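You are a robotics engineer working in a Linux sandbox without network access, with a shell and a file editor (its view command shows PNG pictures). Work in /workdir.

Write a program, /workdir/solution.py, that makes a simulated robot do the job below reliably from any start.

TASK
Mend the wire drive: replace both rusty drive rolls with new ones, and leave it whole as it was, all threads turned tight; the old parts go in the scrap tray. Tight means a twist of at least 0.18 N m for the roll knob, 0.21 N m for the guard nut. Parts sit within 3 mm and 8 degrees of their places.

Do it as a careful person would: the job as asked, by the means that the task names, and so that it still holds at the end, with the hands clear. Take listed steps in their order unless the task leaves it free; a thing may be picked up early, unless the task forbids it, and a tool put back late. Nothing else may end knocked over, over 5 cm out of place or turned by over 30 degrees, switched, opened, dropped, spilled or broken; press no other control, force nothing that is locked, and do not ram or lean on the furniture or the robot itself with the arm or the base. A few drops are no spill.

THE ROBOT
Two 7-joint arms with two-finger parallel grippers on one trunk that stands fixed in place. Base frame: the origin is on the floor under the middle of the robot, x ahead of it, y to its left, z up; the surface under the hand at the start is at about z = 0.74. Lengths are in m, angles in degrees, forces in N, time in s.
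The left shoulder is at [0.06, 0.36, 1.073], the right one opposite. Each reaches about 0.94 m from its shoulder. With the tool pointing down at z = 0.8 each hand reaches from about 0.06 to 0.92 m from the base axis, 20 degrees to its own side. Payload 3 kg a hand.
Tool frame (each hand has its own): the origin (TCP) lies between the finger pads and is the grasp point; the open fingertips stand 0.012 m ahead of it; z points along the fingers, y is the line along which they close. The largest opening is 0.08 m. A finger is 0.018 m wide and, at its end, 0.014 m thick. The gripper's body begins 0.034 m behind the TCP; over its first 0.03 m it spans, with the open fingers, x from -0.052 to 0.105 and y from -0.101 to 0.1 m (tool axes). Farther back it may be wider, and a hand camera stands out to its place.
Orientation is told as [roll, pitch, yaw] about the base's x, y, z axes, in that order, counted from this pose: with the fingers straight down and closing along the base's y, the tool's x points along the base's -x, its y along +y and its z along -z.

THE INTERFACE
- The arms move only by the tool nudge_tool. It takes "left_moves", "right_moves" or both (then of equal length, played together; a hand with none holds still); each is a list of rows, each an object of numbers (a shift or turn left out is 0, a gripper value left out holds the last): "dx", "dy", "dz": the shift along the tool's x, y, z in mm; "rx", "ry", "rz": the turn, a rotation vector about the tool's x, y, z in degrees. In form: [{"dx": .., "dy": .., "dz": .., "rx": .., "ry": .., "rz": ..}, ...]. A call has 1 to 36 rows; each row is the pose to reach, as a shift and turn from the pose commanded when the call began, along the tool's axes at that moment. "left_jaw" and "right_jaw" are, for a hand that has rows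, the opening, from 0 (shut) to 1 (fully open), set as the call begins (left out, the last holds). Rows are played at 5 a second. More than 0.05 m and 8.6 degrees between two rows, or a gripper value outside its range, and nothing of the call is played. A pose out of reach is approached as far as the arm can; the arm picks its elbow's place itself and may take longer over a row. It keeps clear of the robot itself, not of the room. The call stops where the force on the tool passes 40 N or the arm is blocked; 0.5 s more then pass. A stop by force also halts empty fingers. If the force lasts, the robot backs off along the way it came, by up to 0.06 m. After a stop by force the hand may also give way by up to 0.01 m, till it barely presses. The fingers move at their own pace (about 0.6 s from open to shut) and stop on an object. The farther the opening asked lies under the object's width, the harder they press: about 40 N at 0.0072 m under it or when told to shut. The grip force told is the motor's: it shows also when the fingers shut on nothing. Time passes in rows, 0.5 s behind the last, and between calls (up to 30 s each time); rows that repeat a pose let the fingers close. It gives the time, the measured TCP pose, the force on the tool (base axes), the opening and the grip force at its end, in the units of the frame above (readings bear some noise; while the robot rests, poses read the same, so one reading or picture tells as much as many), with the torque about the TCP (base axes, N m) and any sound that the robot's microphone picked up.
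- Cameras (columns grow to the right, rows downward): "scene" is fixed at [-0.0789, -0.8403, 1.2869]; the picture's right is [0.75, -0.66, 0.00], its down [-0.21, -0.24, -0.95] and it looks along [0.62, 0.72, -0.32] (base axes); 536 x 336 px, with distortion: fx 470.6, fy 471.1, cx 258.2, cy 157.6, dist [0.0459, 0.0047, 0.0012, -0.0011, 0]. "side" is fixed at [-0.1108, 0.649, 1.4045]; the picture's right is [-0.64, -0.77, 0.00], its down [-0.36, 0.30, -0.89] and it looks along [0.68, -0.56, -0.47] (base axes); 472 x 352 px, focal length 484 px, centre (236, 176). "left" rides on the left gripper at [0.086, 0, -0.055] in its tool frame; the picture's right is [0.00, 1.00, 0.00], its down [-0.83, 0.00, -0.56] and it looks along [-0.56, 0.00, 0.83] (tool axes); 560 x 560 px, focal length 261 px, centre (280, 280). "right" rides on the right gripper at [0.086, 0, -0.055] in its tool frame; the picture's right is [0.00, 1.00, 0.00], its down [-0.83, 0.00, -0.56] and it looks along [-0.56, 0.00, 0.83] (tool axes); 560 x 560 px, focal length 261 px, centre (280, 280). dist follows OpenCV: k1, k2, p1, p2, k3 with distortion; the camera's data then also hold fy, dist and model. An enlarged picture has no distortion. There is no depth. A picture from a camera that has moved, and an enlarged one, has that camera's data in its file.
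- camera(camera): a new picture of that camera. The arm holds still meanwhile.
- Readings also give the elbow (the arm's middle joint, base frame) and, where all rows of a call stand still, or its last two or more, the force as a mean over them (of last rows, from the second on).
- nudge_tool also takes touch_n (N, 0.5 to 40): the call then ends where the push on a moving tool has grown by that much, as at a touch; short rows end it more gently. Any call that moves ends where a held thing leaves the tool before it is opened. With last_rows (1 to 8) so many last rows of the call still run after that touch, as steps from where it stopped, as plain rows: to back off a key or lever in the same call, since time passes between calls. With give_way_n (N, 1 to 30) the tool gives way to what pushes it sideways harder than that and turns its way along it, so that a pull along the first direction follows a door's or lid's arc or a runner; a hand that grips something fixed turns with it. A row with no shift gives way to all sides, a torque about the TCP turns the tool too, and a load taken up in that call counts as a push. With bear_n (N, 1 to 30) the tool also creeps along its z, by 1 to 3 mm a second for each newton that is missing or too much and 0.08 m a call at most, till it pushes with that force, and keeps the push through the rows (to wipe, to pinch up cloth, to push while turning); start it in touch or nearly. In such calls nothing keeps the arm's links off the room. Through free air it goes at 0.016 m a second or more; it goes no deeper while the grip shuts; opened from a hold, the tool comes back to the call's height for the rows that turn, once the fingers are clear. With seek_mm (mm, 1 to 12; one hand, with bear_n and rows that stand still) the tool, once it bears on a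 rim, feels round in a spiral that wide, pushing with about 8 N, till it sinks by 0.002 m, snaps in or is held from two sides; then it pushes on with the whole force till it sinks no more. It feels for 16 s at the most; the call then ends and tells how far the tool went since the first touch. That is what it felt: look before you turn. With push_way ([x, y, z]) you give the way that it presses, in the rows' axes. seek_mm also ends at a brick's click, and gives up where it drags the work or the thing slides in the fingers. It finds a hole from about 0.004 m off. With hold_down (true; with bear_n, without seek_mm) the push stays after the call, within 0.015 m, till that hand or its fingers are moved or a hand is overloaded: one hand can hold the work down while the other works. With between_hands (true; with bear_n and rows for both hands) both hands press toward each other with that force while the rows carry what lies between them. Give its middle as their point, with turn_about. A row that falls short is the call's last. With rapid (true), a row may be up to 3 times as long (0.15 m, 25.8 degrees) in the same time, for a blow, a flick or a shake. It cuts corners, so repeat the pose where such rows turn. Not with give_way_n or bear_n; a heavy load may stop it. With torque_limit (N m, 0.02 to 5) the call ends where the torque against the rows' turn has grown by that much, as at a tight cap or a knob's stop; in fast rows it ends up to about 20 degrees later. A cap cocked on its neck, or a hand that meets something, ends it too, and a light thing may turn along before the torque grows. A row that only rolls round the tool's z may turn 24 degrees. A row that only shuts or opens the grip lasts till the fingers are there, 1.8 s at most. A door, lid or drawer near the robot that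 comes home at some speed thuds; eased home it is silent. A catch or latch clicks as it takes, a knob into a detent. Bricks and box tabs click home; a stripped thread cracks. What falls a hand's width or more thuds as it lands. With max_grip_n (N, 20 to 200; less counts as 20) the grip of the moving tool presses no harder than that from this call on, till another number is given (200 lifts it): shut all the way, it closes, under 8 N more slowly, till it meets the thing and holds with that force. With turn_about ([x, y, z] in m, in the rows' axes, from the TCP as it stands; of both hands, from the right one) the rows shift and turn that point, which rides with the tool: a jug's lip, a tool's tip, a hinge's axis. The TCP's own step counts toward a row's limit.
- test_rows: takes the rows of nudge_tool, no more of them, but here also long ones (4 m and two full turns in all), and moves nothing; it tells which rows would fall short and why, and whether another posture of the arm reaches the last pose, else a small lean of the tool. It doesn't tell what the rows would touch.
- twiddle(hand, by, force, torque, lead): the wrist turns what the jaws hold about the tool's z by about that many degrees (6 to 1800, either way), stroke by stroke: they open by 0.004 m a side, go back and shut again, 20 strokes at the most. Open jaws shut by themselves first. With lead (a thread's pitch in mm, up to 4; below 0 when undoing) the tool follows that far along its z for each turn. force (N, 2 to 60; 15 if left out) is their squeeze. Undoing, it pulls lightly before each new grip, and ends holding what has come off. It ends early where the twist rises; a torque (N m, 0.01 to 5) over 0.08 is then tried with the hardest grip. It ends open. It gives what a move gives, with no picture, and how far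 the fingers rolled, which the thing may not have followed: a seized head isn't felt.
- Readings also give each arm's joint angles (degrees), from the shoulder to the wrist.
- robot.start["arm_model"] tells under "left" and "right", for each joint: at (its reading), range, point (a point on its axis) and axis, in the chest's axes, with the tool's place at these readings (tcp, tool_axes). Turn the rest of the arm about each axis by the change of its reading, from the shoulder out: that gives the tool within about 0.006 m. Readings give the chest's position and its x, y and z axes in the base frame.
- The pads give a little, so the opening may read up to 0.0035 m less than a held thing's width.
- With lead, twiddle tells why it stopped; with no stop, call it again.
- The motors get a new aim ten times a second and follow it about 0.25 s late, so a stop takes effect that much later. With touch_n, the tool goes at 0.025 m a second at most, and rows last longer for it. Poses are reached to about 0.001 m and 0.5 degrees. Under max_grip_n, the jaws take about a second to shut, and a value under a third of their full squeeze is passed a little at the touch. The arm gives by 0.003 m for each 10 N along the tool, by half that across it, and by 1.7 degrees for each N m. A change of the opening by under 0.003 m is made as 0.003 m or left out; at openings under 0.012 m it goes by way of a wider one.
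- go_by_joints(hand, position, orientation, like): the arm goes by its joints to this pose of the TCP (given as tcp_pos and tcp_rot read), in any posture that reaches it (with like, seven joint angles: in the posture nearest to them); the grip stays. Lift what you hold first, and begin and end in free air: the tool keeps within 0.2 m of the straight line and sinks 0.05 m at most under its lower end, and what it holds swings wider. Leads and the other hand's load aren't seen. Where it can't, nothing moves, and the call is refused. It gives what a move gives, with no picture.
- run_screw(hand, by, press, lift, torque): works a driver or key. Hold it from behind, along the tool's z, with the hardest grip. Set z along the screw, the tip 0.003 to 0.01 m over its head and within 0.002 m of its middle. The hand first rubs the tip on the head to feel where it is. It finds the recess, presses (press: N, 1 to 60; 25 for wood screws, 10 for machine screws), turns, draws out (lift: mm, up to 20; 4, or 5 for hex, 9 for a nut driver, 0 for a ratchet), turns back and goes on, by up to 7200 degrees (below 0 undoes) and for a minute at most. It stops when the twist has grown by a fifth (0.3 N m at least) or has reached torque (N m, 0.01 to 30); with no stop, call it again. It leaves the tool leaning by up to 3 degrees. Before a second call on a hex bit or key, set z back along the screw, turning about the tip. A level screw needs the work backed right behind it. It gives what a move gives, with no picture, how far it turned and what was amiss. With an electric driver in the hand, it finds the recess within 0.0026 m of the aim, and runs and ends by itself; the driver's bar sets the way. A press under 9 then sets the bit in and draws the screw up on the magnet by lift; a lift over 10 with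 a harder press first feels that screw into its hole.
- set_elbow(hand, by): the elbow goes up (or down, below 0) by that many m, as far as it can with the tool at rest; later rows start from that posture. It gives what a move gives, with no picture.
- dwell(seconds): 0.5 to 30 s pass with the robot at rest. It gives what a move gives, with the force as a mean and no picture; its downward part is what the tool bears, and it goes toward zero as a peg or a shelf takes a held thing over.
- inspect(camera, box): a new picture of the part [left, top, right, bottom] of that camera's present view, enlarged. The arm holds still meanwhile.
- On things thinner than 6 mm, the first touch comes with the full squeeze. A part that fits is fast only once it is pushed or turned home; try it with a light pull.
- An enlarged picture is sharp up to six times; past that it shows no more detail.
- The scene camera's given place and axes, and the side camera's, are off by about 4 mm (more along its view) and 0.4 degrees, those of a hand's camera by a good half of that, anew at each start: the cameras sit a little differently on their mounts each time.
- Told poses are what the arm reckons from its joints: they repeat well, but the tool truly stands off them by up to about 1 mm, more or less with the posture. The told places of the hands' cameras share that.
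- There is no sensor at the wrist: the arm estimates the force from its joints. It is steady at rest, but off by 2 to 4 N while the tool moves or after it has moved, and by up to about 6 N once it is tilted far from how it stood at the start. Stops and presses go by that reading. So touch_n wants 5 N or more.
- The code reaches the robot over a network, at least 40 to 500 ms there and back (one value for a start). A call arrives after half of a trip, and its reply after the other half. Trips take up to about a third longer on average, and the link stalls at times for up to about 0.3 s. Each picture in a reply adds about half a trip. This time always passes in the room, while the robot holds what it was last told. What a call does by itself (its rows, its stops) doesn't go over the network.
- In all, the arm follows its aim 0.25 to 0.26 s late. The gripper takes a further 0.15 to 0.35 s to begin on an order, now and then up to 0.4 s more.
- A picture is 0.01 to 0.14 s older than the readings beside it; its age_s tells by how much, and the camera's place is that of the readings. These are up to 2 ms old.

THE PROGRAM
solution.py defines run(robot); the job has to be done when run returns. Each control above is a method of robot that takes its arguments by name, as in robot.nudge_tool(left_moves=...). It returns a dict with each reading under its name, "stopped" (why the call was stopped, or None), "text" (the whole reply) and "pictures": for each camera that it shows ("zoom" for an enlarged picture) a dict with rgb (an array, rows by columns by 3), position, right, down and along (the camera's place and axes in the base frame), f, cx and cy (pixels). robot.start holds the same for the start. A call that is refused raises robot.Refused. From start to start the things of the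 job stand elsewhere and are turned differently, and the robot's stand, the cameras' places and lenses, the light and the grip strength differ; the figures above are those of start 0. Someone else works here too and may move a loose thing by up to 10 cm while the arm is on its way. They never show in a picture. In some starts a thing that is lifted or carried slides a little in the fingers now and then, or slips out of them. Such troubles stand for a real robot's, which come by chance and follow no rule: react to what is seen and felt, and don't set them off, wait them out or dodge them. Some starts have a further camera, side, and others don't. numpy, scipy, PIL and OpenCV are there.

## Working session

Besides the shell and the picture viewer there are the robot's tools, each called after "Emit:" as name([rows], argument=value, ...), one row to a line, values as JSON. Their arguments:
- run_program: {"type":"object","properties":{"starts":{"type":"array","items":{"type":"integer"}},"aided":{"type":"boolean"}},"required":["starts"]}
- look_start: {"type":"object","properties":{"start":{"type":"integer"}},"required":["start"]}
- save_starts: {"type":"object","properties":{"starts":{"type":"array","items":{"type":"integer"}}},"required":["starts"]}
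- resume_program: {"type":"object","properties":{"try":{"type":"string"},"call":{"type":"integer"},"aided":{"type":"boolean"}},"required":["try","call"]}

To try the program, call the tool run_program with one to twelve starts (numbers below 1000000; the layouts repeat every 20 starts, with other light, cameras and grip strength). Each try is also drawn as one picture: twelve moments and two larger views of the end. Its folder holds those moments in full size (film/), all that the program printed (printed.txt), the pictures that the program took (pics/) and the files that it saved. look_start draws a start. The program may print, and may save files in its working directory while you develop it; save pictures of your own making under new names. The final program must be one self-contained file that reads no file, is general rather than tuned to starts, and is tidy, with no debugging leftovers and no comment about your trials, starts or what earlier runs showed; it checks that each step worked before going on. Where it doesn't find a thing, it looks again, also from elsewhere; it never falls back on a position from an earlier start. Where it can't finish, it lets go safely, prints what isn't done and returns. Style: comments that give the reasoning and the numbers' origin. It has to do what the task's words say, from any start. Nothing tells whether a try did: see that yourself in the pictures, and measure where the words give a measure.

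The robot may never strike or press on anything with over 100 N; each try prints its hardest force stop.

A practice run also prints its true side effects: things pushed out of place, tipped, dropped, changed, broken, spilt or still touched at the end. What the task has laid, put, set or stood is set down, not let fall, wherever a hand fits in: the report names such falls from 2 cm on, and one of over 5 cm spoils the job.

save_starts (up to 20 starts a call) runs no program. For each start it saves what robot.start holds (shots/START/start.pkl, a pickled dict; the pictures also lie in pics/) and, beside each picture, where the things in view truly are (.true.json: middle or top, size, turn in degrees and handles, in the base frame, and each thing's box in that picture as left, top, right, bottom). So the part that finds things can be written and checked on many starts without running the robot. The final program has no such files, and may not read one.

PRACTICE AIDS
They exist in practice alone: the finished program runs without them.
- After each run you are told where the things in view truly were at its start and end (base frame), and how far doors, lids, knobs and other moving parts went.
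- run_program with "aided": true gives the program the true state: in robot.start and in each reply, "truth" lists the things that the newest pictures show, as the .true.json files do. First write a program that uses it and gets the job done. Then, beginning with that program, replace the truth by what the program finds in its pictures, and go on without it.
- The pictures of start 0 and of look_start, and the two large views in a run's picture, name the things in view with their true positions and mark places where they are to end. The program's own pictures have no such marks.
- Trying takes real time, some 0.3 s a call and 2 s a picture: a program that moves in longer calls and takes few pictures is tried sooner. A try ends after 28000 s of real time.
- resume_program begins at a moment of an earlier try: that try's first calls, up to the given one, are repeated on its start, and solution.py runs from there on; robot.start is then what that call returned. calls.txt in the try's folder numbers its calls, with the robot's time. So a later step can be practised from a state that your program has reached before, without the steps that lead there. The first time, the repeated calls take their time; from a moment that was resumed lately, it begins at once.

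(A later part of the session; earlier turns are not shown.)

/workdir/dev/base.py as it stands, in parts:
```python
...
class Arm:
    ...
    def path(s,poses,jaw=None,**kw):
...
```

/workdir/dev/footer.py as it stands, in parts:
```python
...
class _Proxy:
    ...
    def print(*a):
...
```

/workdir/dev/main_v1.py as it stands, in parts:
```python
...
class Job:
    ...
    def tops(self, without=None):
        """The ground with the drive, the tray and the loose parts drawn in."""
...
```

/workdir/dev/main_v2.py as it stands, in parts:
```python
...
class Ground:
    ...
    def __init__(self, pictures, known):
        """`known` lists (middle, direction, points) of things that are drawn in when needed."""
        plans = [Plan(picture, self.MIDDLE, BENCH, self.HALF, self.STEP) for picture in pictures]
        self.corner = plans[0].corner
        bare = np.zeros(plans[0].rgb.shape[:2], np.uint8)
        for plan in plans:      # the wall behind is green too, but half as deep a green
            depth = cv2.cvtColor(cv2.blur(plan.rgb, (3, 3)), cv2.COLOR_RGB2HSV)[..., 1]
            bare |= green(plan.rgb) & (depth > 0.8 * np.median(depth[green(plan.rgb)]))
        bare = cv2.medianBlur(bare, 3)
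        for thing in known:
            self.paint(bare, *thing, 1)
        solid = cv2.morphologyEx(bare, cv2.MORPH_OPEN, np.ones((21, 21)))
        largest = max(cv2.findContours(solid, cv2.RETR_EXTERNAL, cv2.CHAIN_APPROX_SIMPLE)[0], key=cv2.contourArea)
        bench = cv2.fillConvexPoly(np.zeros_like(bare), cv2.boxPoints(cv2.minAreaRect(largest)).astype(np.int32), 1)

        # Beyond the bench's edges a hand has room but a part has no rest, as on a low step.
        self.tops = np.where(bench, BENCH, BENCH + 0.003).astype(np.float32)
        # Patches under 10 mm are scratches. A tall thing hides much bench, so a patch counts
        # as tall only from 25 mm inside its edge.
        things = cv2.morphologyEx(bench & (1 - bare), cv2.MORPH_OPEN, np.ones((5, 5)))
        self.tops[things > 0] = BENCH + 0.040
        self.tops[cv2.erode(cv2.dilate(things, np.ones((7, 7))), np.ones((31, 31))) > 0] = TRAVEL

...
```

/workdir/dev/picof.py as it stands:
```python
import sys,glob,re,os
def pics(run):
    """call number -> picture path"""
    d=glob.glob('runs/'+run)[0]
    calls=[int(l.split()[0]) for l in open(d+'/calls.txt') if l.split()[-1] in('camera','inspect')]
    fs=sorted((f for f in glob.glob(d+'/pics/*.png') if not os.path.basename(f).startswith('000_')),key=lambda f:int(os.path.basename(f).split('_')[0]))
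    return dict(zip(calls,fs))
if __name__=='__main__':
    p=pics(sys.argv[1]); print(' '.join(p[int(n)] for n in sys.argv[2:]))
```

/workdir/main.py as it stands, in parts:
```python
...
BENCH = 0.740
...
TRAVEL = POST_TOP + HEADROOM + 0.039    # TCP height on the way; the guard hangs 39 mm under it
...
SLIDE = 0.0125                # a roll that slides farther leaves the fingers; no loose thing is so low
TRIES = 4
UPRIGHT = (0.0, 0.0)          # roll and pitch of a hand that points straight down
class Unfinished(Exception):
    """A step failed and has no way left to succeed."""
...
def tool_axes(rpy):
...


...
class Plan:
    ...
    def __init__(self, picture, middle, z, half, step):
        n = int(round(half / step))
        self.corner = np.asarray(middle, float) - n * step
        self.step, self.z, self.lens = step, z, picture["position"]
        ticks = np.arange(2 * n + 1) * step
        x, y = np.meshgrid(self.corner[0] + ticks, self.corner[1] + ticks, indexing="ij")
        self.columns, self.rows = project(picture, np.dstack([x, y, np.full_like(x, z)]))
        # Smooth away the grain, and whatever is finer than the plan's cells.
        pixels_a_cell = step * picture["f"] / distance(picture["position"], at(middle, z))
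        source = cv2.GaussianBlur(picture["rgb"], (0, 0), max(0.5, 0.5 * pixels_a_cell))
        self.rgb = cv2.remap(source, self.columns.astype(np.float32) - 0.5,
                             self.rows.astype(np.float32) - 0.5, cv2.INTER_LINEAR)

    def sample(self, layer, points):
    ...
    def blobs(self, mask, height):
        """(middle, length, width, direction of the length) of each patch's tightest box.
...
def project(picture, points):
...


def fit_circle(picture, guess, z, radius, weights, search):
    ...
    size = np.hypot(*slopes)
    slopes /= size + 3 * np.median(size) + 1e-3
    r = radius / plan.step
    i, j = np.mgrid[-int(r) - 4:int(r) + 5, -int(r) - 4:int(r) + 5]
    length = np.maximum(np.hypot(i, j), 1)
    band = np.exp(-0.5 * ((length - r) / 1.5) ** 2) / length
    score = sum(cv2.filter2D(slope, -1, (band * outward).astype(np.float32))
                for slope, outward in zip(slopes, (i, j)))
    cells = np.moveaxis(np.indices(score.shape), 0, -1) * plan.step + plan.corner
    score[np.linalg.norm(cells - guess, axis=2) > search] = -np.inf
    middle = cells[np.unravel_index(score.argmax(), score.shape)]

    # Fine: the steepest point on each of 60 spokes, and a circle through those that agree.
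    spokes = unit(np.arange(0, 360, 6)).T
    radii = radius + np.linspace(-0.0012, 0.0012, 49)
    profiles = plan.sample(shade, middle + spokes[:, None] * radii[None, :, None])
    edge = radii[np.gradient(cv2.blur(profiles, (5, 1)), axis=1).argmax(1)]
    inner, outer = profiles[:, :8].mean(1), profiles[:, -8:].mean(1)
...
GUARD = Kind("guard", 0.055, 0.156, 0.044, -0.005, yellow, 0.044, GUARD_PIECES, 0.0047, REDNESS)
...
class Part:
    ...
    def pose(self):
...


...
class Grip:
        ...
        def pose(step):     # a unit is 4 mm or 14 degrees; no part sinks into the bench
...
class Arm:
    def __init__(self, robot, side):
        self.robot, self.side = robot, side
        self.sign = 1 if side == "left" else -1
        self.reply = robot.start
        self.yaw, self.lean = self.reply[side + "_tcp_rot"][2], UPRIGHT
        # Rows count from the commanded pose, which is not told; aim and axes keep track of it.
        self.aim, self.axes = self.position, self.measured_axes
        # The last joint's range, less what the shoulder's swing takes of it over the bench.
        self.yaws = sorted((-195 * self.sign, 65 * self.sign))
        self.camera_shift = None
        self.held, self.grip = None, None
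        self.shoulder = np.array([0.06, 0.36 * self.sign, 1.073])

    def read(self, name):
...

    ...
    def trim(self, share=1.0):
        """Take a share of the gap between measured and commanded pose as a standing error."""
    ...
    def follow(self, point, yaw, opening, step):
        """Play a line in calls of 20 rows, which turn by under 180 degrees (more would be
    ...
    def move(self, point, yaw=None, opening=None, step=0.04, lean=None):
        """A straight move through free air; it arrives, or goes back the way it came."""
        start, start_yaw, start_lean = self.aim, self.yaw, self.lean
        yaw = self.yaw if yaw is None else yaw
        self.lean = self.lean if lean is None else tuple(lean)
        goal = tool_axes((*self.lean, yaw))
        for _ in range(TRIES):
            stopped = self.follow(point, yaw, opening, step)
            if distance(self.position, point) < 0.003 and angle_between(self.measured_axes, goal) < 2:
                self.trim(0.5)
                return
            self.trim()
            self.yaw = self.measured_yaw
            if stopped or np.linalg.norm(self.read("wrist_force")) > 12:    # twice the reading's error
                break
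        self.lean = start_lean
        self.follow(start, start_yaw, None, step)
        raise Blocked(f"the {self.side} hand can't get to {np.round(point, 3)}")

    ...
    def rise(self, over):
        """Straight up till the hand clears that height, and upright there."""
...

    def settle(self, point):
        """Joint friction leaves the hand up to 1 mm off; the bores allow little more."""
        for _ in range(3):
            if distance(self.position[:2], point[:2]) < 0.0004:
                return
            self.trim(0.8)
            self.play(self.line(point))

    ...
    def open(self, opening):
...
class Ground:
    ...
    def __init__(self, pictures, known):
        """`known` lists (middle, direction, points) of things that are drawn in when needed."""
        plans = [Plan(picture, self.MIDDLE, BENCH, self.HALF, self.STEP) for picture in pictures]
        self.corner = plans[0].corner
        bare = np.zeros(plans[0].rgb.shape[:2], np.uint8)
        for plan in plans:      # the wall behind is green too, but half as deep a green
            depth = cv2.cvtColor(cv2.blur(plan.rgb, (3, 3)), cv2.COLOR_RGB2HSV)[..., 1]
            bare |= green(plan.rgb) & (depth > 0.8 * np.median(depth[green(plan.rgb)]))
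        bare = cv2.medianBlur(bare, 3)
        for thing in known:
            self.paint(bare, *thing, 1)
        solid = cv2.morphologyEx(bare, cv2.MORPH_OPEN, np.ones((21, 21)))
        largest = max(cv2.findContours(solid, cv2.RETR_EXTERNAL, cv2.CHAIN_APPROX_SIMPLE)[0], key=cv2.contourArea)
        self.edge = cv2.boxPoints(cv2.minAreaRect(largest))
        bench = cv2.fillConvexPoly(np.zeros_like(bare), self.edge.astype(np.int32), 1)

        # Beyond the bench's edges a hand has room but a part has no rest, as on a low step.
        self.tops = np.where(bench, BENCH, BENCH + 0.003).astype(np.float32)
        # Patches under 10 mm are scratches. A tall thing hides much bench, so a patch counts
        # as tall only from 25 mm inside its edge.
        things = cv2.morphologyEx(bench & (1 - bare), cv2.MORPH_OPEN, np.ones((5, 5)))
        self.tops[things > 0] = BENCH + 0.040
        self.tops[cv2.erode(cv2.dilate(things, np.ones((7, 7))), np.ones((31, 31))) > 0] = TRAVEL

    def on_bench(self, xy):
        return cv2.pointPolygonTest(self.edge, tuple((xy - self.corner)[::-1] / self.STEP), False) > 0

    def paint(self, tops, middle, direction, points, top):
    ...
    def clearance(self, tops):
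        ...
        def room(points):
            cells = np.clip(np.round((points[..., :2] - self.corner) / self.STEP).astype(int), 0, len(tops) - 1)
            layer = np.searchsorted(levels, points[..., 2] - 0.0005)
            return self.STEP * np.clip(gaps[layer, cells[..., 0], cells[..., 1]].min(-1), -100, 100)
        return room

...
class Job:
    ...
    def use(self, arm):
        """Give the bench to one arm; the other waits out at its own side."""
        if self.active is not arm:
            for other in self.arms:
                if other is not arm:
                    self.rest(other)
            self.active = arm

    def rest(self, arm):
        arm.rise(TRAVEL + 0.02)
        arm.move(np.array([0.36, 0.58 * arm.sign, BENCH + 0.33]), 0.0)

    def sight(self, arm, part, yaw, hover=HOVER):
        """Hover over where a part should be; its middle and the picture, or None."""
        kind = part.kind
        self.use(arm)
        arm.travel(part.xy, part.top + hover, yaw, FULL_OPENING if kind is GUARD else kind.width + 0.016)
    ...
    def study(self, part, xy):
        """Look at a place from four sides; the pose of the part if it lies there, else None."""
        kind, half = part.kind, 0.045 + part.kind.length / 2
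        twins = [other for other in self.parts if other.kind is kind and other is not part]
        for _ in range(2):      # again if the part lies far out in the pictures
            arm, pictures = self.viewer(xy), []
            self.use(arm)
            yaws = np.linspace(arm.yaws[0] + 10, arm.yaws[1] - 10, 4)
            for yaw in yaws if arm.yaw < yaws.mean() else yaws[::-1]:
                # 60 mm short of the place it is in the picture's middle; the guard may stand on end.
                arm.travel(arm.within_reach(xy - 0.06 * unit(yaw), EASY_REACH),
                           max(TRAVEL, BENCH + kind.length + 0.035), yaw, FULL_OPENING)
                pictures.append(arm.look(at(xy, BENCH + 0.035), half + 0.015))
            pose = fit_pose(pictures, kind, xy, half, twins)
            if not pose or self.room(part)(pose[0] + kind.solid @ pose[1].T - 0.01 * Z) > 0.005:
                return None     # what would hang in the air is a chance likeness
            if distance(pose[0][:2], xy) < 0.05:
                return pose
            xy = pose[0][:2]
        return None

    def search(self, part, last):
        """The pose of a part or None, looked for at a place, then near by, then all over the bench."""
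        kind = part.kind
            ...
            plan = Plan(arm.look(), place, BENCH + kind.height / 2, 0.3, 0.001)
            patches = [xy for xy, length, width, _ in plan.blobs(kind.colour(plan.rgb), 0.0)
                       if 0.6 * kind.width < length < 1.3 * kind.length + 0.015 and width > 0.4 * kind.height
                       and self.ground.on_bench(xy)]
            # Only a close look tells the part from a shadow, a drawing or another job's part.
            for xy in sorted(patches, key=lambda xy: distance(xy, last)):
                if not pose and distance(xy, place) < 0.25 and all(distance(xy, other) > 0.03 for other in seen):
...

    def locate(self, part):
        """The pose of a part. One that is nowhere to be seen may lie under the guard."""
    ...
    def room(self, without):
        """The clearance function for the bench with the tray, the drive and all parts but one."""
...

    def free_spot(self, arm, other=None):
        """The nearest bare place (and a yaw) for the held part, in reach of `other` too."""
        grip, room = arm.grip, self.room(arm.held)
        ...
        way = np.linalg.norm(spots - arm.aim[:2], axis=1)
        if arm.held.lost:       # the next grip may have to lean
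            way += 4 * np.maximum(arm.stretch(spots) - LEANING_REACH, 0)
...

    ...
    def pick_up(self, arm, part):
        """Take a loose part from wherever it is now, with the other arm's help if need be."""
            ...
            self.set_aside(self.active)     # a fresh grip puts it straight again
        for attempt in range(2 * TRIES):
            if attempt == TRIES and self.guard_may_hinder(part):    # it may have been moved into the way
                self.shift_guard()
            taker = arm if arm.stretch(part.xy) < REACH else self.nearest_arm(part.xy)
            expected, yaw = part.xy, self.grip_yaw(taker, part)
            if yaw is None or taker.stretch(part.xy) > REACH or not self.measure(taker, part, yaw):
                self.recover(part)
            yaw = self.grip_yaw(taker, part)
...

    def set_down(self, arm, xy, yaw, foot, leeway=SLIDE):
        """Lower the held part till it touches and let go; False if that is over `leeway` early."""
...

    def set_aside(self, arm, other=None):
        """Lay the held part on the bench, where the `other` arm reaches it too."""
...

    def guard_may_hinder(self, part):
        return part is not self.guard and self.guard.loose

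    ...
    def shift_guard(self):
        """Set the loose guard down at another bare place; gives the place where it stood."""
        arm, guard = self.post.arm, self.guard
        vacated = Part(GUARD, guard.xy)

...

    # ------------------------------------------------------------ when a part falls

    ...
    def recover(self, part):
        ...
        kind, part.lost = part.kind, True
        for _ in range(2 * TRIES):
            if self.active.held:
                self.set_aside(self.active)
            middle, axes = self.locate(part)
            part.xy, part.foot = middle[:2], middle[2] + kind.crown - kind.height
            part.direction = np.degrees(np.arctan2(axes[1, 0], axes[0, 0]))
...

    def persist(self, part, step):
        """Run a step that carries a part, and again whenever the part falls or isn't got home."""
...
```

View /workdir/runs/041_start6/pics/406_left.png

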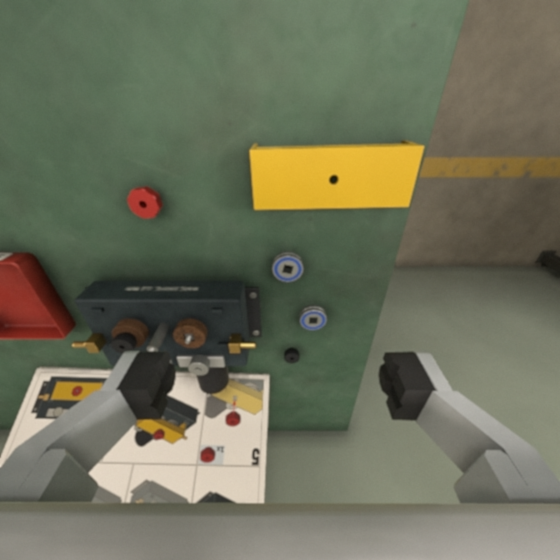

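```bash
cd /workdir && cp main.py dev/main_v6.py && python - <<'EOF'
s=open('main.py').read()
def rep(a,b):
    global s
    assert s.count(a)==1,(s.count(a),a)
    s=s.replace(a,b)
# ground
rep('''        self.edge = cv2.boxPoints(cv2.minAreaRect(largest))
        bench = cv2.fillConvexPoly(np.zeros_like(bare), self.edge.astype(np.int32), 1)
''','''        bench = cv2.fillConvexPoly(np.zeros_like(bare), cv2.boxPoints(cv2.minAreaRect(largest)).astype(np.int32), 1)
''')
rep('''    def on_bench(self, xy):
        return cv2.pointPolygonTest(self.edge, tuple((xy - self.corner)[::-1] / self.STEP), False) > 0
''','''    def cells(self, points):
        cells = np.clip(np.round((points[..., :2] - self.corner) / self.STEP).astype(int), 0, len(self.tops) - 1)
        return cells[..., 0], cells[..., 1]

    def is_ours(self, points):
        """Whether places are on the bench, and free of other jobs' things, which may look like ours."""
        return self.tops[self.cells(points)] < BENCH + 0.001
''')
rep('''            cells = np.clip(np.round((points[..., :2] - self.corner) / self.STEP).astype(int), 0, len(tops) - 1)
            layer = np.searchsorted(levels, points[..., 2] - 0.0005)
            return self.STEP * np.clip(gaps[layer, cells[..., 0], cells[..., 1]].min(-1), -100, 100)
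''','''            layer = np.searchsorted(levels, points[..., 2] - 0.0005)
            return self.STEP * np.clip(gaps[(layer, *self.cells(points))].min(-1), -100, 100)
''')
rep('''        self.columns, self.rows = project(picture, np.dstack([x, y, np.full_like(x, z)]))
''','''        self.points = np.dstack([x, y, np.full_like(x, z)])
        columns, rows = (np.float32(pixels) - 0.5 for pixels in project(picture, self.points))
''')
rep('''        self.rgb = cv2.remap(source, self.columns.astype(np.float32) - 0.5,
                             self.rows.astype(np.float32) - 0.5, cv2.INTER_LINEAR)
''','''        self.rgb = cv2.remap(source, columns, rows, cv2.INTER_LINEAR)
''')
rep('''    cells = np.moveaxis(np.indices(score.shape), 0, -1) * plan.step + plan.corner
''','''    cells = plan.points[..., :2]
''')
rep('''            if not pose or self.room(part)(pose[0] + kind.solid @ pose[1].T - 0.01 * Z) > 0.005:
                return None     # what would hang in the air is a chance likeness
''','''            if not pose or not self.ground.is_ours(pose[0]):
                return None
            if self.room(part)(pose[0] + kind.solid @ pose[1].T - 0.01 * Z) > 0.005:
                return None     # what would hang in the air is a chance likeness
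''')
rep('''            patches = [xy for xy, length, width, _ in plan.blobs(kind.colour(plan.rgb), 0.0)
                       if 0.6 * kind.width < length < 1.3 * kind.length + 0.015 and width > 0.4 * kind.height
                       and self.ground.on_bench(xy)]
            # Only a close look tells the part from a shadow, a drawing or another job's part.
''','''            mask = kind.colour(plan.rgb) & self.ground.is_ours(plan.points)
            patches = [xy for xy, length, width, _ in plan.blobs(mask, 0.0)
                       if 0.6 * kind.width < length < 1.3 * kind.length + 0.015 and width > 0.4 * kind.height]
            # Only a close look tells the part from a shadow or a piece of the drive.
''')
# posture
rep('''        self.held, self.grip = None, None
''','''        self.held, self.grip = None, None
        self.cramped = False        # leaning lets the elbow wander, at the cost of reach
''')
rep('''        goal = tool_axes((*self.lean, yaw))
        for _ in range(TRIES):
''','''        self.cramped |= self.lean != UPRIGHT
        goal = tool_axes((*self.lean, yaw))
        for _ in range(TRIES):
''')
rep('''        self.lean = start_lean
        self.follow(start''','''        self.lean, self.cramped = start_lean, True
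        self.follow(start''')
rep('''    def settle(self, point):''','''    def uncramp(self):
        """Go back by the joints to a posture like the first, with the hand in the same pose."""
        self.cramped = False
        try:
            self.reply = self.robot.go_by_joints(
                hand=self.side, position=self.aim.tolist(), orientation=[*self.lean, float(self.yaw)],
                like=[float(angle) for angle in self.robot.start[self.side + "_joint angles"]])
        except self.robot.Refused:      # nothing has moved, and the present posture may do
            return
        self.trim()

    def settle(self, point):''')
rep('''                    self.rest(other)
            self.active = arm

    def rest(self, arm):
        arm.rise(TRAVEL + 0.02)
        arm.move(np.array([0.36, 0.58 * arm.sign, BENCH + 0.33]), 0.0)
''','''                    self.rest(other)
            self.active = arm
        if arm.cramped and not arm.held:
            self.rest(arm)

    def rest(self, arm):
        arm.rise(TRAVEL + 0.02)
        arm.move(np.array([0.36, 0.58 * arm.sign, BENCH + 0.33]), 0.0)
        if arm.cramped:     # here it has the 0.2 m of free air that going by joints needs
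            arm.uncramp()
''')
# spots
rep('''    def free_spot(self, arm, other=None):
        """The nearest bare place (and a yaw) for the held part, in reach of `other` too."""''',
'''    def free_spot(self, arm, other, avoid):
        """The nearest bare place (and a yaw) for the held part, in reach of `other` too, and
        if possible a guard's length from the places to avoid."""''')
rep('''        if arm.held.lost:       # the next grip''','''        for place in avoid:
            way += 5 * np.maximum(GUARD.length - np.linalg.norm(spots - place, axis=1), 0)
        if arm.held.lost:       # the next grip''')
a=s.index('    def set_aside(self'); b=s.index('    def guard_may_hinder')
s=s[:a]+'''    def set_aside(self, arm, other=None, avoid=()):
        """Lay the held part on the bench, where the `other` arm reaches it too."""
        # If it touches early at one bare place after another, it has slid in the fingers.
        for leeway in (SLIDE, SLIDE, 2 * SLIDE, 3 * SLIDE):
            xy, yaw = self.free_spot(arm, other, avoid)
            avoid = (*avoid, xy)
            try:
                if self.set_down(arm, xy, yaw, BENCH, leeway):
                    return
            except Blocked:
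                if not arm.held:    # else it was the way to this place, and another may do
                    raise
        raise Unfinished(f"the {arm.held.kind.name} could not be set down")

'''+s[b:]
a=s.index('        arm, guard = self.post.arm, self.guard\n        vacated'); b=s.index('    # ------------------------------------------------------------ when a part falls')
s=s[:a]+'''        arm, vacated = self.post.arm, self.guard.xy

        def step():
            self.pick_up(arm, self.guard)
            self.set_aside(arm, avoid=(vacated, self.guard.xy))
            return True
        print("Moving the guard out of the way.")
        self.persist(self.guard, step)
        return vacated

'''+s[b:]
rep('''        for _ in range(2 * TRIES):
            if self.active.held:
                self.set_aside(self.active)
            middle, axes = self.locate(part)
''','''        for attempt in range(2 * TRIES):
            if self.active.held:
                self.set_aside(self.active)
            if attempt == TRIES and self.guard_may_hinder(part):
                self.shift_guard()
            middle, axes = self.locate(part)
''')
open('main.py','w').write(s)
EOF
grep -n "\.columns\|\.rows\|on_bench\|\.edge" main.py; python dev/unused.py main.py; awk 'length>120' main.py; python -m pyflakes main.py 2>&1 | head; cat main.py dev/x_under.py dev/footer.py > solution.py
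```

```text
unused def run
python3.13: No module named pyflakes
```

Emit:
run_program(starts=[3,6,10,14], aided=true)

```text
start 3: the program ran to its end; ended at 1926 s after 835 calls; force stops 0; side effects: none; picture: runs/044_start3/film.png
truly, at the start (base frame, m): new drive roll middle [0.47, 0.163, 0.747], turned -19.0 degrees; new drive roll middle [0.556, -0.002, 0.747], turned -168.0 degrees; roll guard middle [0.666, -0.005, 0.812], turned -90.0 degrees; guard nut middle [0.666, -0.005, 0.844], turned -90.0 degrees; rusty drive roll middle [0.666, 0.034, 0.803], turned -90.0 degrees; rusty drive roll middle [0.666, -0.044, 0.803], turned -90.0 degrees; scrap tray top [0.646, -0.23, 0.744], turned -90.0 degrees; scrap tray middle [0.646, -0.23, 0.755], turned -90.0 degrees; star knob middle [0.686, -0.363, 0.753], turned -90.0 degrees; star knob middle [0.596, -0.363, 0.753], turned -90.0 degrees; stop pin middle [0.65, -0.436, 0.775], turned -90.0 degrees; stop pin middle [0.712, -0.436, 0.775], turned -90.0 degrees; stop pin middle [0.588, -0.436, 0.775], turned -90.0 degrees; stop pin middle [0.774, -0.436, 0.775], turned -90.0 degrees; stop pin middle [0.65, -0.494, 0.775], turned -90.0 degrees; stop pin middle [0.712, -0.494, 0.775], turned -90.0 degrees
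truly, at the end (base frame, m): new drive roll middle [0.471, 0.161, 0.747], turned 0.0 degrees; new drive roll middle [0.556, -0.002, 0.747], turned -168.0 degrees; roll guard middle [0.43, -0.04, 0.762], turned -90.0 degrees; roll knob middle [0.608, 0.17, 0.748], turned -46.0 degrees; roll knob middle [0.666, -0.044, 0.818], turned -90.0 degrees; guard nut middle [0.51, 0.069, 0.75], turned -101.0 degrees; rusty drive roll middle [0.666, 0.034, 0.803], turned -90.0 degrees; rusty drive roll middle [0.666, -0.044, 0.803], turned -90.0 degrees; scrap tray top [0.646, -0.23, 0.744], turned -90.0 degrees; stop pin middle [0.588, -0.494, 0.775], turned -90.0 degrees; stop pin middle [0.588, -0.436, 0.775], turned -90.0 degrees; stop pin middle [0.65, -0.494, 0.775], turned -90.0 degrees; stop pin middle [0.65, -0.436, 0.775], turned -90.0 degrees; star knob middle [0.596, -0.363, 0.753], turned -90.0 degrees
Trying again, for the guard slipped out of the right hand.
Moving the guard out of the way.
Moving the guard out of the way.
Moving the guard out of the way.
Moving the guard out of the way.
roll knob/hidden:255-433; roll knob/stale:451-469; roll knob/edge:547-745; new roll/edge:763-831
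real 1197

start 6: the program ran to its end; ended at 1418 s after 717 calls; force stops 0; side effects: none; picture: runs/044_start6/film.png
truly, at the start (base frame, m): new drive roll middle [0.688, 0.3, 0.747], turned 90.0 degrees; new drive roll middle [0.598, 0.26, 0.747], turned -103.0 degrees; roll guard middle [0.666, 0.095, 0.812], turned -90.0 degrees; guard nut middle [0.666, 0.095, 0.844], turned -90.0 degrees; rusty drive roll middle [0.666, 0.134, 0.803], turned -90.0 degrees; rusty drive roll middle [0.666, 0.056, 0.803], turned -90.0 degrees; scrap tray top [0.646, -0.13, 0.744], turned -90.0 degrees; star knob middle [0.596, -0.263, 0.753], turned -90.0 degrees; stop pin middle [0.588, -0.336, 0.775], turned -90.0 degrees; scrap tray middle [0.646, -0.13, 0.755], turned -90.0 degrees; stop pin middle [0.65, -0.336, 0.775], turned -90.0 degrees; star knob middle [0.686, -0.263, 0.753], turned -90.0 degrees; stop pin middle [0.588, -0.394, 0.775], turned -90.0 degrees; stop pin middle [0.712, -0.336, 0.775], turned -90.0 degrees; stop pin middle [0.65, -0.394, 0.775], turned -90.0 degrees; stop pin middle [0.712, -0.394, 0.775], turned -90.0 degrees
truly, at the end (base frame, m): new drive roll middle [0.688, 0.3, 0.747], turned 90.0 degrees; new drive roll middle [0.601, 0.28, 0.747], turned -169.0 degrees; roll guard middle [0.43, -0.02, 0.762], turned 91.0 degrees; roll knob middle [0.77, 0.269, 0.748], turned -37.0 degrees; roll knob middle [0.666, 0.056, 0.818], turned -90.0 degrees; guard nut middle [0.511, 0.09, 0.75], turned -88.0 degrees; rusty drive roll middle [0.666, 0.134, 0.803], turned -90.0 degrees; rusty drive roll middle [0.666, 0.056, 0.803], turned -90.0 degrees; scrap tray top [0.646, -0.13, 0.744], turned -90.0 degrees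; stop pin middle [0.588, -0.394, 0.775], turned -90.0 degrees; stop pin middle [0.588, -0.336, 0.775], turned -90.0 degrees
Trying again, for the guard slipped out of the left hand.
Moving the guard out of the way.
Moving the guard out of the way.
Moving the guard out of the way.
Moving the guard out of the way.
Trying again, for the new roll slipped out of the left hand.
roll knob/stale:150-177; roll knob/hidden:250-402; roll knob/edge:419-618; new roll/edge:635-713
real 904

start 10: the program ran to its end; ended at 1454 s after 782 calls; force stops 1, the hardest at 40 N; side effects: none; picture: runs/044_start10/film.png
truly, at the start (base frame, m): new drive roll middle [0.67, 0.137, 0.747], turned 31.0 degrees; new drive roll middle [0.51, -0.061, 0.747], turned 21.0 degrees; roll guard middle [0.716, -0.055, 0.812], turned -90.0 degrees; guard nut middle [0.716, -0.055, 0.844], turned -90.0 degrees; rusty drive roll middle [0.716, -0.016, 0.803], turned -90.0 degrees; rusty drive roll middle [0.716, -0.094, 0.803], turned -90.0 degrees; scrap tray top [0.696, -0.28, 0.744], turned -90.0 degrees; star knob middle [0.646, -0.413, 0.753], turned -90.0 degrees; stop pin middle [0.638, -0.486, 0.775], turned -90.0 degrees; scrap tray middle [0.696, -0.28, 0.755], turned -90.0 degrees; stop pin middle [0.638, -0.544, 0.775], turned -90.0 degrees; stop pin middle [0.7, -0.486, 0.775], turned -90.0 degrees; star knob middle [0.736, -0.413, 0.753], turned -90.0 degrees; wire drive leaflet middle [0.984, 0.007, 0.873], turned -89.0 degrees
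truly, at the end (base frame, m): new drive roll middle [0.67, 0.14, 0.747], turned -1.0 degrees; new drive roll middle [0.51, -0.061, 0.747], turned 21.0 degrees; roll guard middle [0.471, 0.142, 0.762], turned -135.0 degrees; roll knob middle [0.49, 0.042, 0.748], turned -44.0 degrees; roll knob middle [0.716, -0.094, 0.818], turned -90.0 degrees; guard nut middle [0.599, 0.07, 0.75], turned -88.0 degrees; rusty drive roll middle [0.716, -0.016, 0.803], turned -90.0 degrees; rusty drive roll middle [0.716, -0.094, 0.803], turned -90.0 degrees; scrap tray top [0.696, -0.28, 0.744], turned -90.0 degrees; stop pin middle [0.638, -0.544, 0.775], turned -90.0 degrees; stop pin middle [0.638, -0.486, 0.775], turned -90.0 degrees; stop pin middle [0.7, -0.544, 0.775], turned -90.0 degrees
Trying again, for the left hand can't get to [0.544 0.019 0.791].
Trying again, for the left hand can't get to [0.544 0.018 0.791].
Moving the guard out of the way.
Moving the guard out of the way.
Moving the guard out of the way.
Moving the guard out of the way.
Moving the guard out of the way.
roll knob/stale:143-379; roll knob/edge:414-533; roll knob/hidden:550-696; new roll/edge:713-778
real 915

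start 14: the program ran to its end; ended at 1677 s after 855 calls; force stops 0; side effects: none; picture: runs/044_start14/film.png
truly, at the start (base frame, m): new drive roll middle [0.712, 0.2, 0.747], turned -143.0 degrees; new drive roll middle [0.544, 0.084, 0.747], turned -3.0 degrees; roll guard middle [0.666, -0.005, 0.812], turned -90.0 degrees; guard nut middle [0.666, -0.005, 0.844], turned -90.0 degrees; rusty drive roll middle [0.666, 0.034, 0.803], turned -90.0 degrees; rusty drive roll middle [0.666, -0.044, 0.803], turned -90.0 degrees; scrap tray top [0.646, -0.23, 0.744], turned -90.0 degrees; star knob middle [0.596, -0.363, 0.753], turned -90.0 degrees; stop pin middle [0.588, -0.436, 0.775], turned -90.0 degrees; stop pin middle [0.65, -0.436, 0.775], turned -90.0 degrees; star knob middle [0.686, -0.363, 0.753], turned -90.0 degrees; scrap tray middle [0.646, -0.23, 0.755], turned -90.0 degrees; stop pin middle [0.712, -0.436, 0.775], turned -90.0 degrees; stop pin middle [0.588, -0.494, 0.775], turned -90.0 degrees; stop pin middle [0.65, -0.494, 0.775], turned -90.0 degrees; stop pin middle [0.774, -0.436, 0.775], turned -90.0 degrees
truly, at the end (base frame, m): new drive roll middle [0.712, 0.2, 0.747], turned -143.0 degrees; new drive roll middle [0.544, 0.084, 0.747], turned -3.0 degrees; roll guard middle [0.359, 0.164, 0.762], turned 84.0 degrees; roll knob middle [0.607, 0.17, 0.748], turned -4.0 degrees; roll knob middle [0.666, -0.044, 0.818], turned -90.0 degrees; guard nut middle [0.51, -0.001, 0.75], turned -84.0 degrees; rusty drive roll middle [0.666, 0.034, 0.803], turned -90.0 degrees; rusty drive roll middle [0.666, -0.044, 0.803], turned -90.0 degrees; scrap tray top [0.646, -0.23, 0.744], turned -90.0 degrees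; stop pin middle [0.588, -0.494, 0.775], turned -90.0 degrees; stop pin middle [0.588, -0.436, 0.775], turned -90.0 degrees; stop pin middle [0.65, -0.494, 0.775], turned -90.0 degrees; stop pin middle [0.65, -0.436, 0.775], turned -90.0 degrees; star knob middle [0.596, -0.363, 0.753], turned -90.0 degrees
Moving the guard out of the way.
Trying again, for the guard slipped out of the right hand.
Moving the guard out of the way.
Trying again, for the guard slipped out of the right hand.
roll knob/edge:155-338; [roll knob/stale FAIL@672 the guard is not to be found]; [roll knob/hidden FAIL@753 the guard is not to be found]; [new roll/edge FAIL@846 the guard is not to be found]
real 1061
```

```bash
cd /workdir && f=runs/044_start14/log.txt; n=$(grep -n "## Trying" $f | tail -1 | cut -d: -f1); sed -n "$((n-4)),$((n))p" $f | sed 's/move\/follow\/<genexpr>/mv/; s/STOP\[stopped in row [0-9]* ([a-z]* hand): /[/' | cut -c1-220; sed -n "$n,\$p" $f | grep -E "^## (fit|plan|Trying|readings|Moving|measure)|<roll_guard" | sed 's/## //; s/array//g; s/  */ /g' | cut -c1-150 | head -12; python - <<'EOF'
import sys,re,pickle; sys.path.insert(0,'dev')
from picof import pics
from PIL import Image
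p=pics('044_start14')
L=open('runs/044_start14/log.txt').read().split('\n')
i=max(k for k,l in enumerate(L) if l.startswith('## Trying'))
ns=[int(l.split()[0]) for l in L[i:] if re.match(r'\d+ [LR] \S+ (camera|inspect)',l)][:8]
print(ns)
m=Image.new('RGB',(1200,600))
for k,n in enumerate(ns): m.paste(Image.open(p[n]).convert('RGB').resize((300,300)),(300*(k%4),300*(k//4)))
m.save('v/m14.png')
EOF
```

```text
579 1159s R close_on/lower/feel {'touch_n': 10} p452.1,169.5,779.0 r0.1,-0.1,88.9 F1,-0,2 Tz0.27 o70.8/0  
580 1161s R pick_up/close_on/shut {'right_jaw': 0.0} p452.1,169.5,779.1 r0.1,-0.1,88.8 F1,-0,2 Tz0.26 o54.9/35  
581 1162s R mv  p452.4,170.1,813.9 r0.1,-0.1,88.9 F0,-0,-2 Tz0.07 o54.9/35   <roll_guard 452,170,797 y89 t0>
582 1165s R mv  p450.9,170.0,903.1 r-0.3,0.2,88.9 F1,1,-0 Tz0.27 o40.9/0 [the held thing left the tool; cp is now the measured one]  <roll_guard 357,162,768 y89 t169>
## Trying again, for the guard slipped out of the right hand.
Trying again, for the guard slipped out of the right hand.
583 1166s R move/follow/<genexpr> p451.2,169.8,902.9 r0.2,-0.1,88.9 F0,0,-0 Tz0.26 o0.0/27 <roll_guard 359,164,762 y84 t180>
fit guard at [451. 170.]: None
fit guard at [379. 163.]: None
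fit guard at [701. 118.]: None
fit guard at [ 701. -129.]: None
fit guard at [700. 72.]: None
fit guard at [ 566. -456.]: None
fit guard at [702. -84.]: None
fit guard at [451. 170.]: None
fit guard at [379. 163.]: None
fit guard at [702. 118.]: None
[588, 590, 592, 594, 597, 599, 601, 603]
```

View /workdir/v/m14.png

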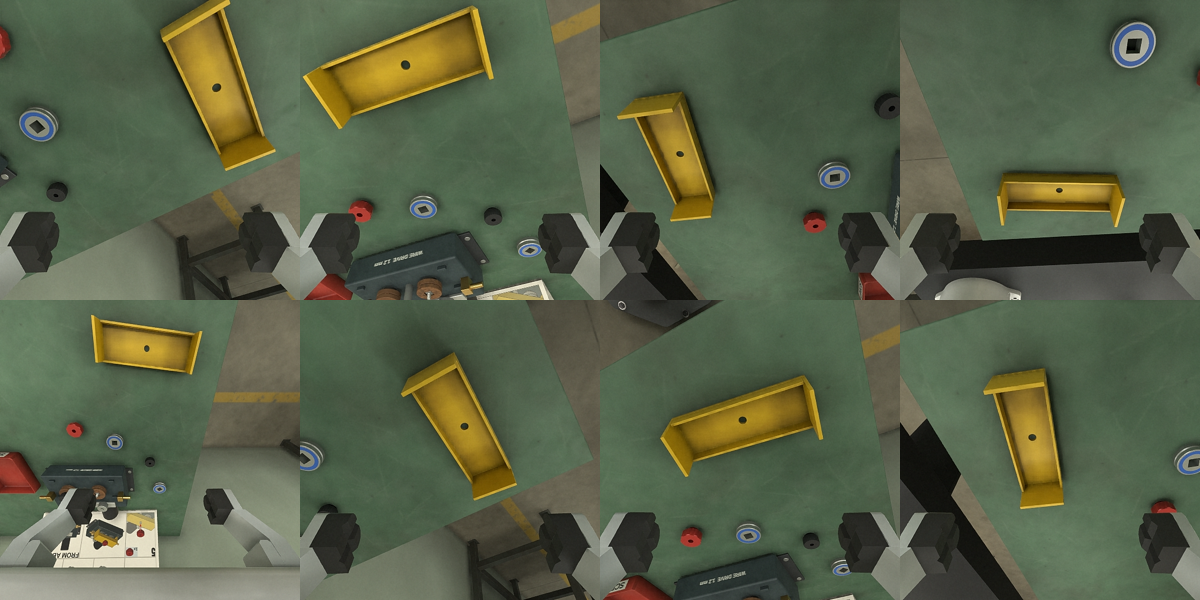

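```bash
cd /workdir && grep -n "is_ours\|class Ground\|def cells\|def study\|def survey" main.py && sed -n 1,140p main.py
```

```text
771:class Ground:
799:    def cells(self, points):
803:    def is_ours(self, points):
849:    def survey(self):
988:    def study(self, part, xy):
1002:            if not pose or not self.ground.is_ours(pose[0]):
1025:            mask = kind.colour(plan.rgb) & self.ground.is_ours(plan.points)
"""Mend the wire drive: swap both rusty drive rolls for new ones.

The leaflet builds the drive as rolls, roll knobs, guard, guard nut. The program undoes
that from the top, lays the old rolls in the scrap tray and builds it up again in the
leaflet's order. The hands point straight down, so a pose is a point and a yaw; they lean
only to fetch a part that has fallen or been moved, and to turn it right side up again.
Lengths are in m and angles in degrees. The parts' sizes were measured in enlarged
pictures of the hand cameras; all places come from the pictures of the present run.
"""
from dataclasses import dataclass, field
from itertools import product
from typing import Callable

import cv2
import numpy as np
from scipy.ndimage import map_coordinates
from scipy.optimize import minimize
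from scipy.spatial.transform import Rotation

# Heights: the bench is given, the rest is the drive's build.
BENCH = 0.740
TRAY_FLOOR = BENCH + 0.004
TRAY_RIM = BENCH + 0.030
DECK = BENCH + 0.050          # top of the drive's housing; the guard stands on it
ROLL_SEAT = DECK + 0.006      # shoulder of a shaft
POST_TOP = DECK + 0.056       # tip of the guard's stud
HEADROOM = 0.018              # between a carried part and the post, the tallest thing here
TRAVEL = POST_TOP + HEADROOM + 0.039    # TCP height on the way; the guard hangs 39 mm under it
HOVER = 0.100                 # TCP over a part's top for a close look; open fingers clear all

SHAFT_OFFSET = 0.039          # each shaft from the post, along the guard
# The bare drive, from the post: along the guard, toward the front, and how high.
DRIVE_BOXES = [((-0.118, 0.118), (-0.081, 0.044), BENCH + 0.004),       # foot
               ((-0.102, 0.102), (-0.081, 0.044), DECK),                # housing
               ((0.015, 0.065), (-0.150, -0.080), DECK),                # motor
               ((-0.072, 0.072), (-0.071, -0.050), DECK + 0.007),       # idlers' arms
               ((0.088, 0.124), (-0.031, -0.014), DECK + 0.023),        # wire guides
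               ((-0.124, -0.088), (-0.031, -0.014), DECK + 0.023)]
DRIVE_DRUMS = [((SHAFT_OFFSET, -0.061), 0.015, DECK + 0.024),           # idlers: middle and radius
               ((-SHAFT_OFFSET, -0.061), 0.015, DECK + 0.024),
               ((SHAFT_OFFSET, 0.0), 0.007, DECK + 0.029),              # shafts
               ((-SHAFT_OFFSET, 0.0), 0.007, DECK + 0.029),
               ((0.0, 0.0), 0.006, POST_TOP)]                           # post
TRAY_SIZE = (0.135, 0.115)

# A hand that points down ends 0.80 m from its shoulder (arm model); stay short of that.
REACH = 0.793
EASY_REACH = 0.770            # leaves the elbow bent enough for fine work
LEANING_REACH = 0.620         # leaves a hand free to lean any way
FULL_OPENING = 0.08

THREAD_TURNS = 6.0            # of knobs and nut alike, from catching to sitting
GRIP = 40                     # N; the pads then slip before a thread takes harm
SLIDE = 0.0125                # a roll that slides farther leaves the fingers; no loose thing is so low
TRIES = 4
UPRIGHT = (0.0, 0.0)          # roll and pitch of a hand that points straight down


class Unfinished(Exception):
    """A step failed and has no way left to succeed."""


class Blocked(Unfinished):
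    """A hand met something, or fell short, in a move that should have been free."""


class Dropped(Unfinished):
    """The held part has left the fingers."""


# ---------------------------------------------------------------- geometry

def unit(angle):
    return np.array([np.cos(np.radians(angle)), np.sin(np.radians(angle))])


def turned(points, angle):
    """2D points (rows) turned about the origin."""
    c, s = unit(angle)
    return np.asarray(points, float) @ np.array([[c, s], [-s, c]])


def nearest_turn(angle, period, to=0.0):
    """The angle that equals `angle` modulo `period` and lies nearest to `to`."""
    return to + (angle - to + period / 2) % period - period / 2


def distance(a, b):
    return float(np.linalg.norm(np.subtract(a, b)))


def at(xy, z):
    return np.array([xy[0], xy[1], z], float)


def block(x, y, z, step=0.008):
    """Points on the faces of a box that is given as three pairs of bounds."""
    ticks = [np.linspace(a, b, int(abs(b - a) / step) + 2) for a, b in (x, y, z)]
    points = np.stack(np.meshgrid(*ticks), axis=-1).reshape(-1, 3)
    return points[((points == points.min(0)) | (points == points.max(0))).any(1)]


def rectangle(length, width):
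    return np.array([(a * length / 2, b * width / 2) for a in (1, -1) for b in (1, -1)])


def drum(radius, *heights):
    """Points on circles round the z axis."""
    return np.array([at(radius * unit(angle), z) for angle in range(0, 360, 15) for z in heights])


def about_z(angle):
    return Rotation.from_euler("z", angle, degrees=True).as_matrix()


X, Y, Z = np.eye(3)
FINGERS_DOWN = np.diag([-1.0, 1.0, -1.0])


def tool_axes(rpy):
    return Rotation.from_euler("xyz", rpy, degrees=True).as_matrix() @ FINGERS_DOWN


def angle_between(axes, other):
    return float(np.degrees(Rotation.from_matrix(axes.T @ other).magnitude()))


def tool_angles(axes, yaw):
    """Roll, pitch and yaw of the tool's axes, with the yaw counted on from the given one."""
    angles = Rotation.from_matrix(axes @ FINGERS_DOWN).as_euler("xyz", degrees=True)
    return np.array([angles[0], angles[1], nearest_turn(angles[2], 360, yaw)])


# ---------------------------------------------------------------- pictures

def colour_mask(rgb, hue, spread, saturation, value=30):
    """Pixels within `spread` of a hue (OpenCV's 0..180). Hue holds from light to light."""
    h, s, v = cv2.split(cv2.cvtColor(rgb, cv2.COLOR_RGB2HSV).astype(int))
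    return (np.abs((h - hue + 90) % 180 - 90) <= spread) & (s >= saturation) & (v >= value)
```

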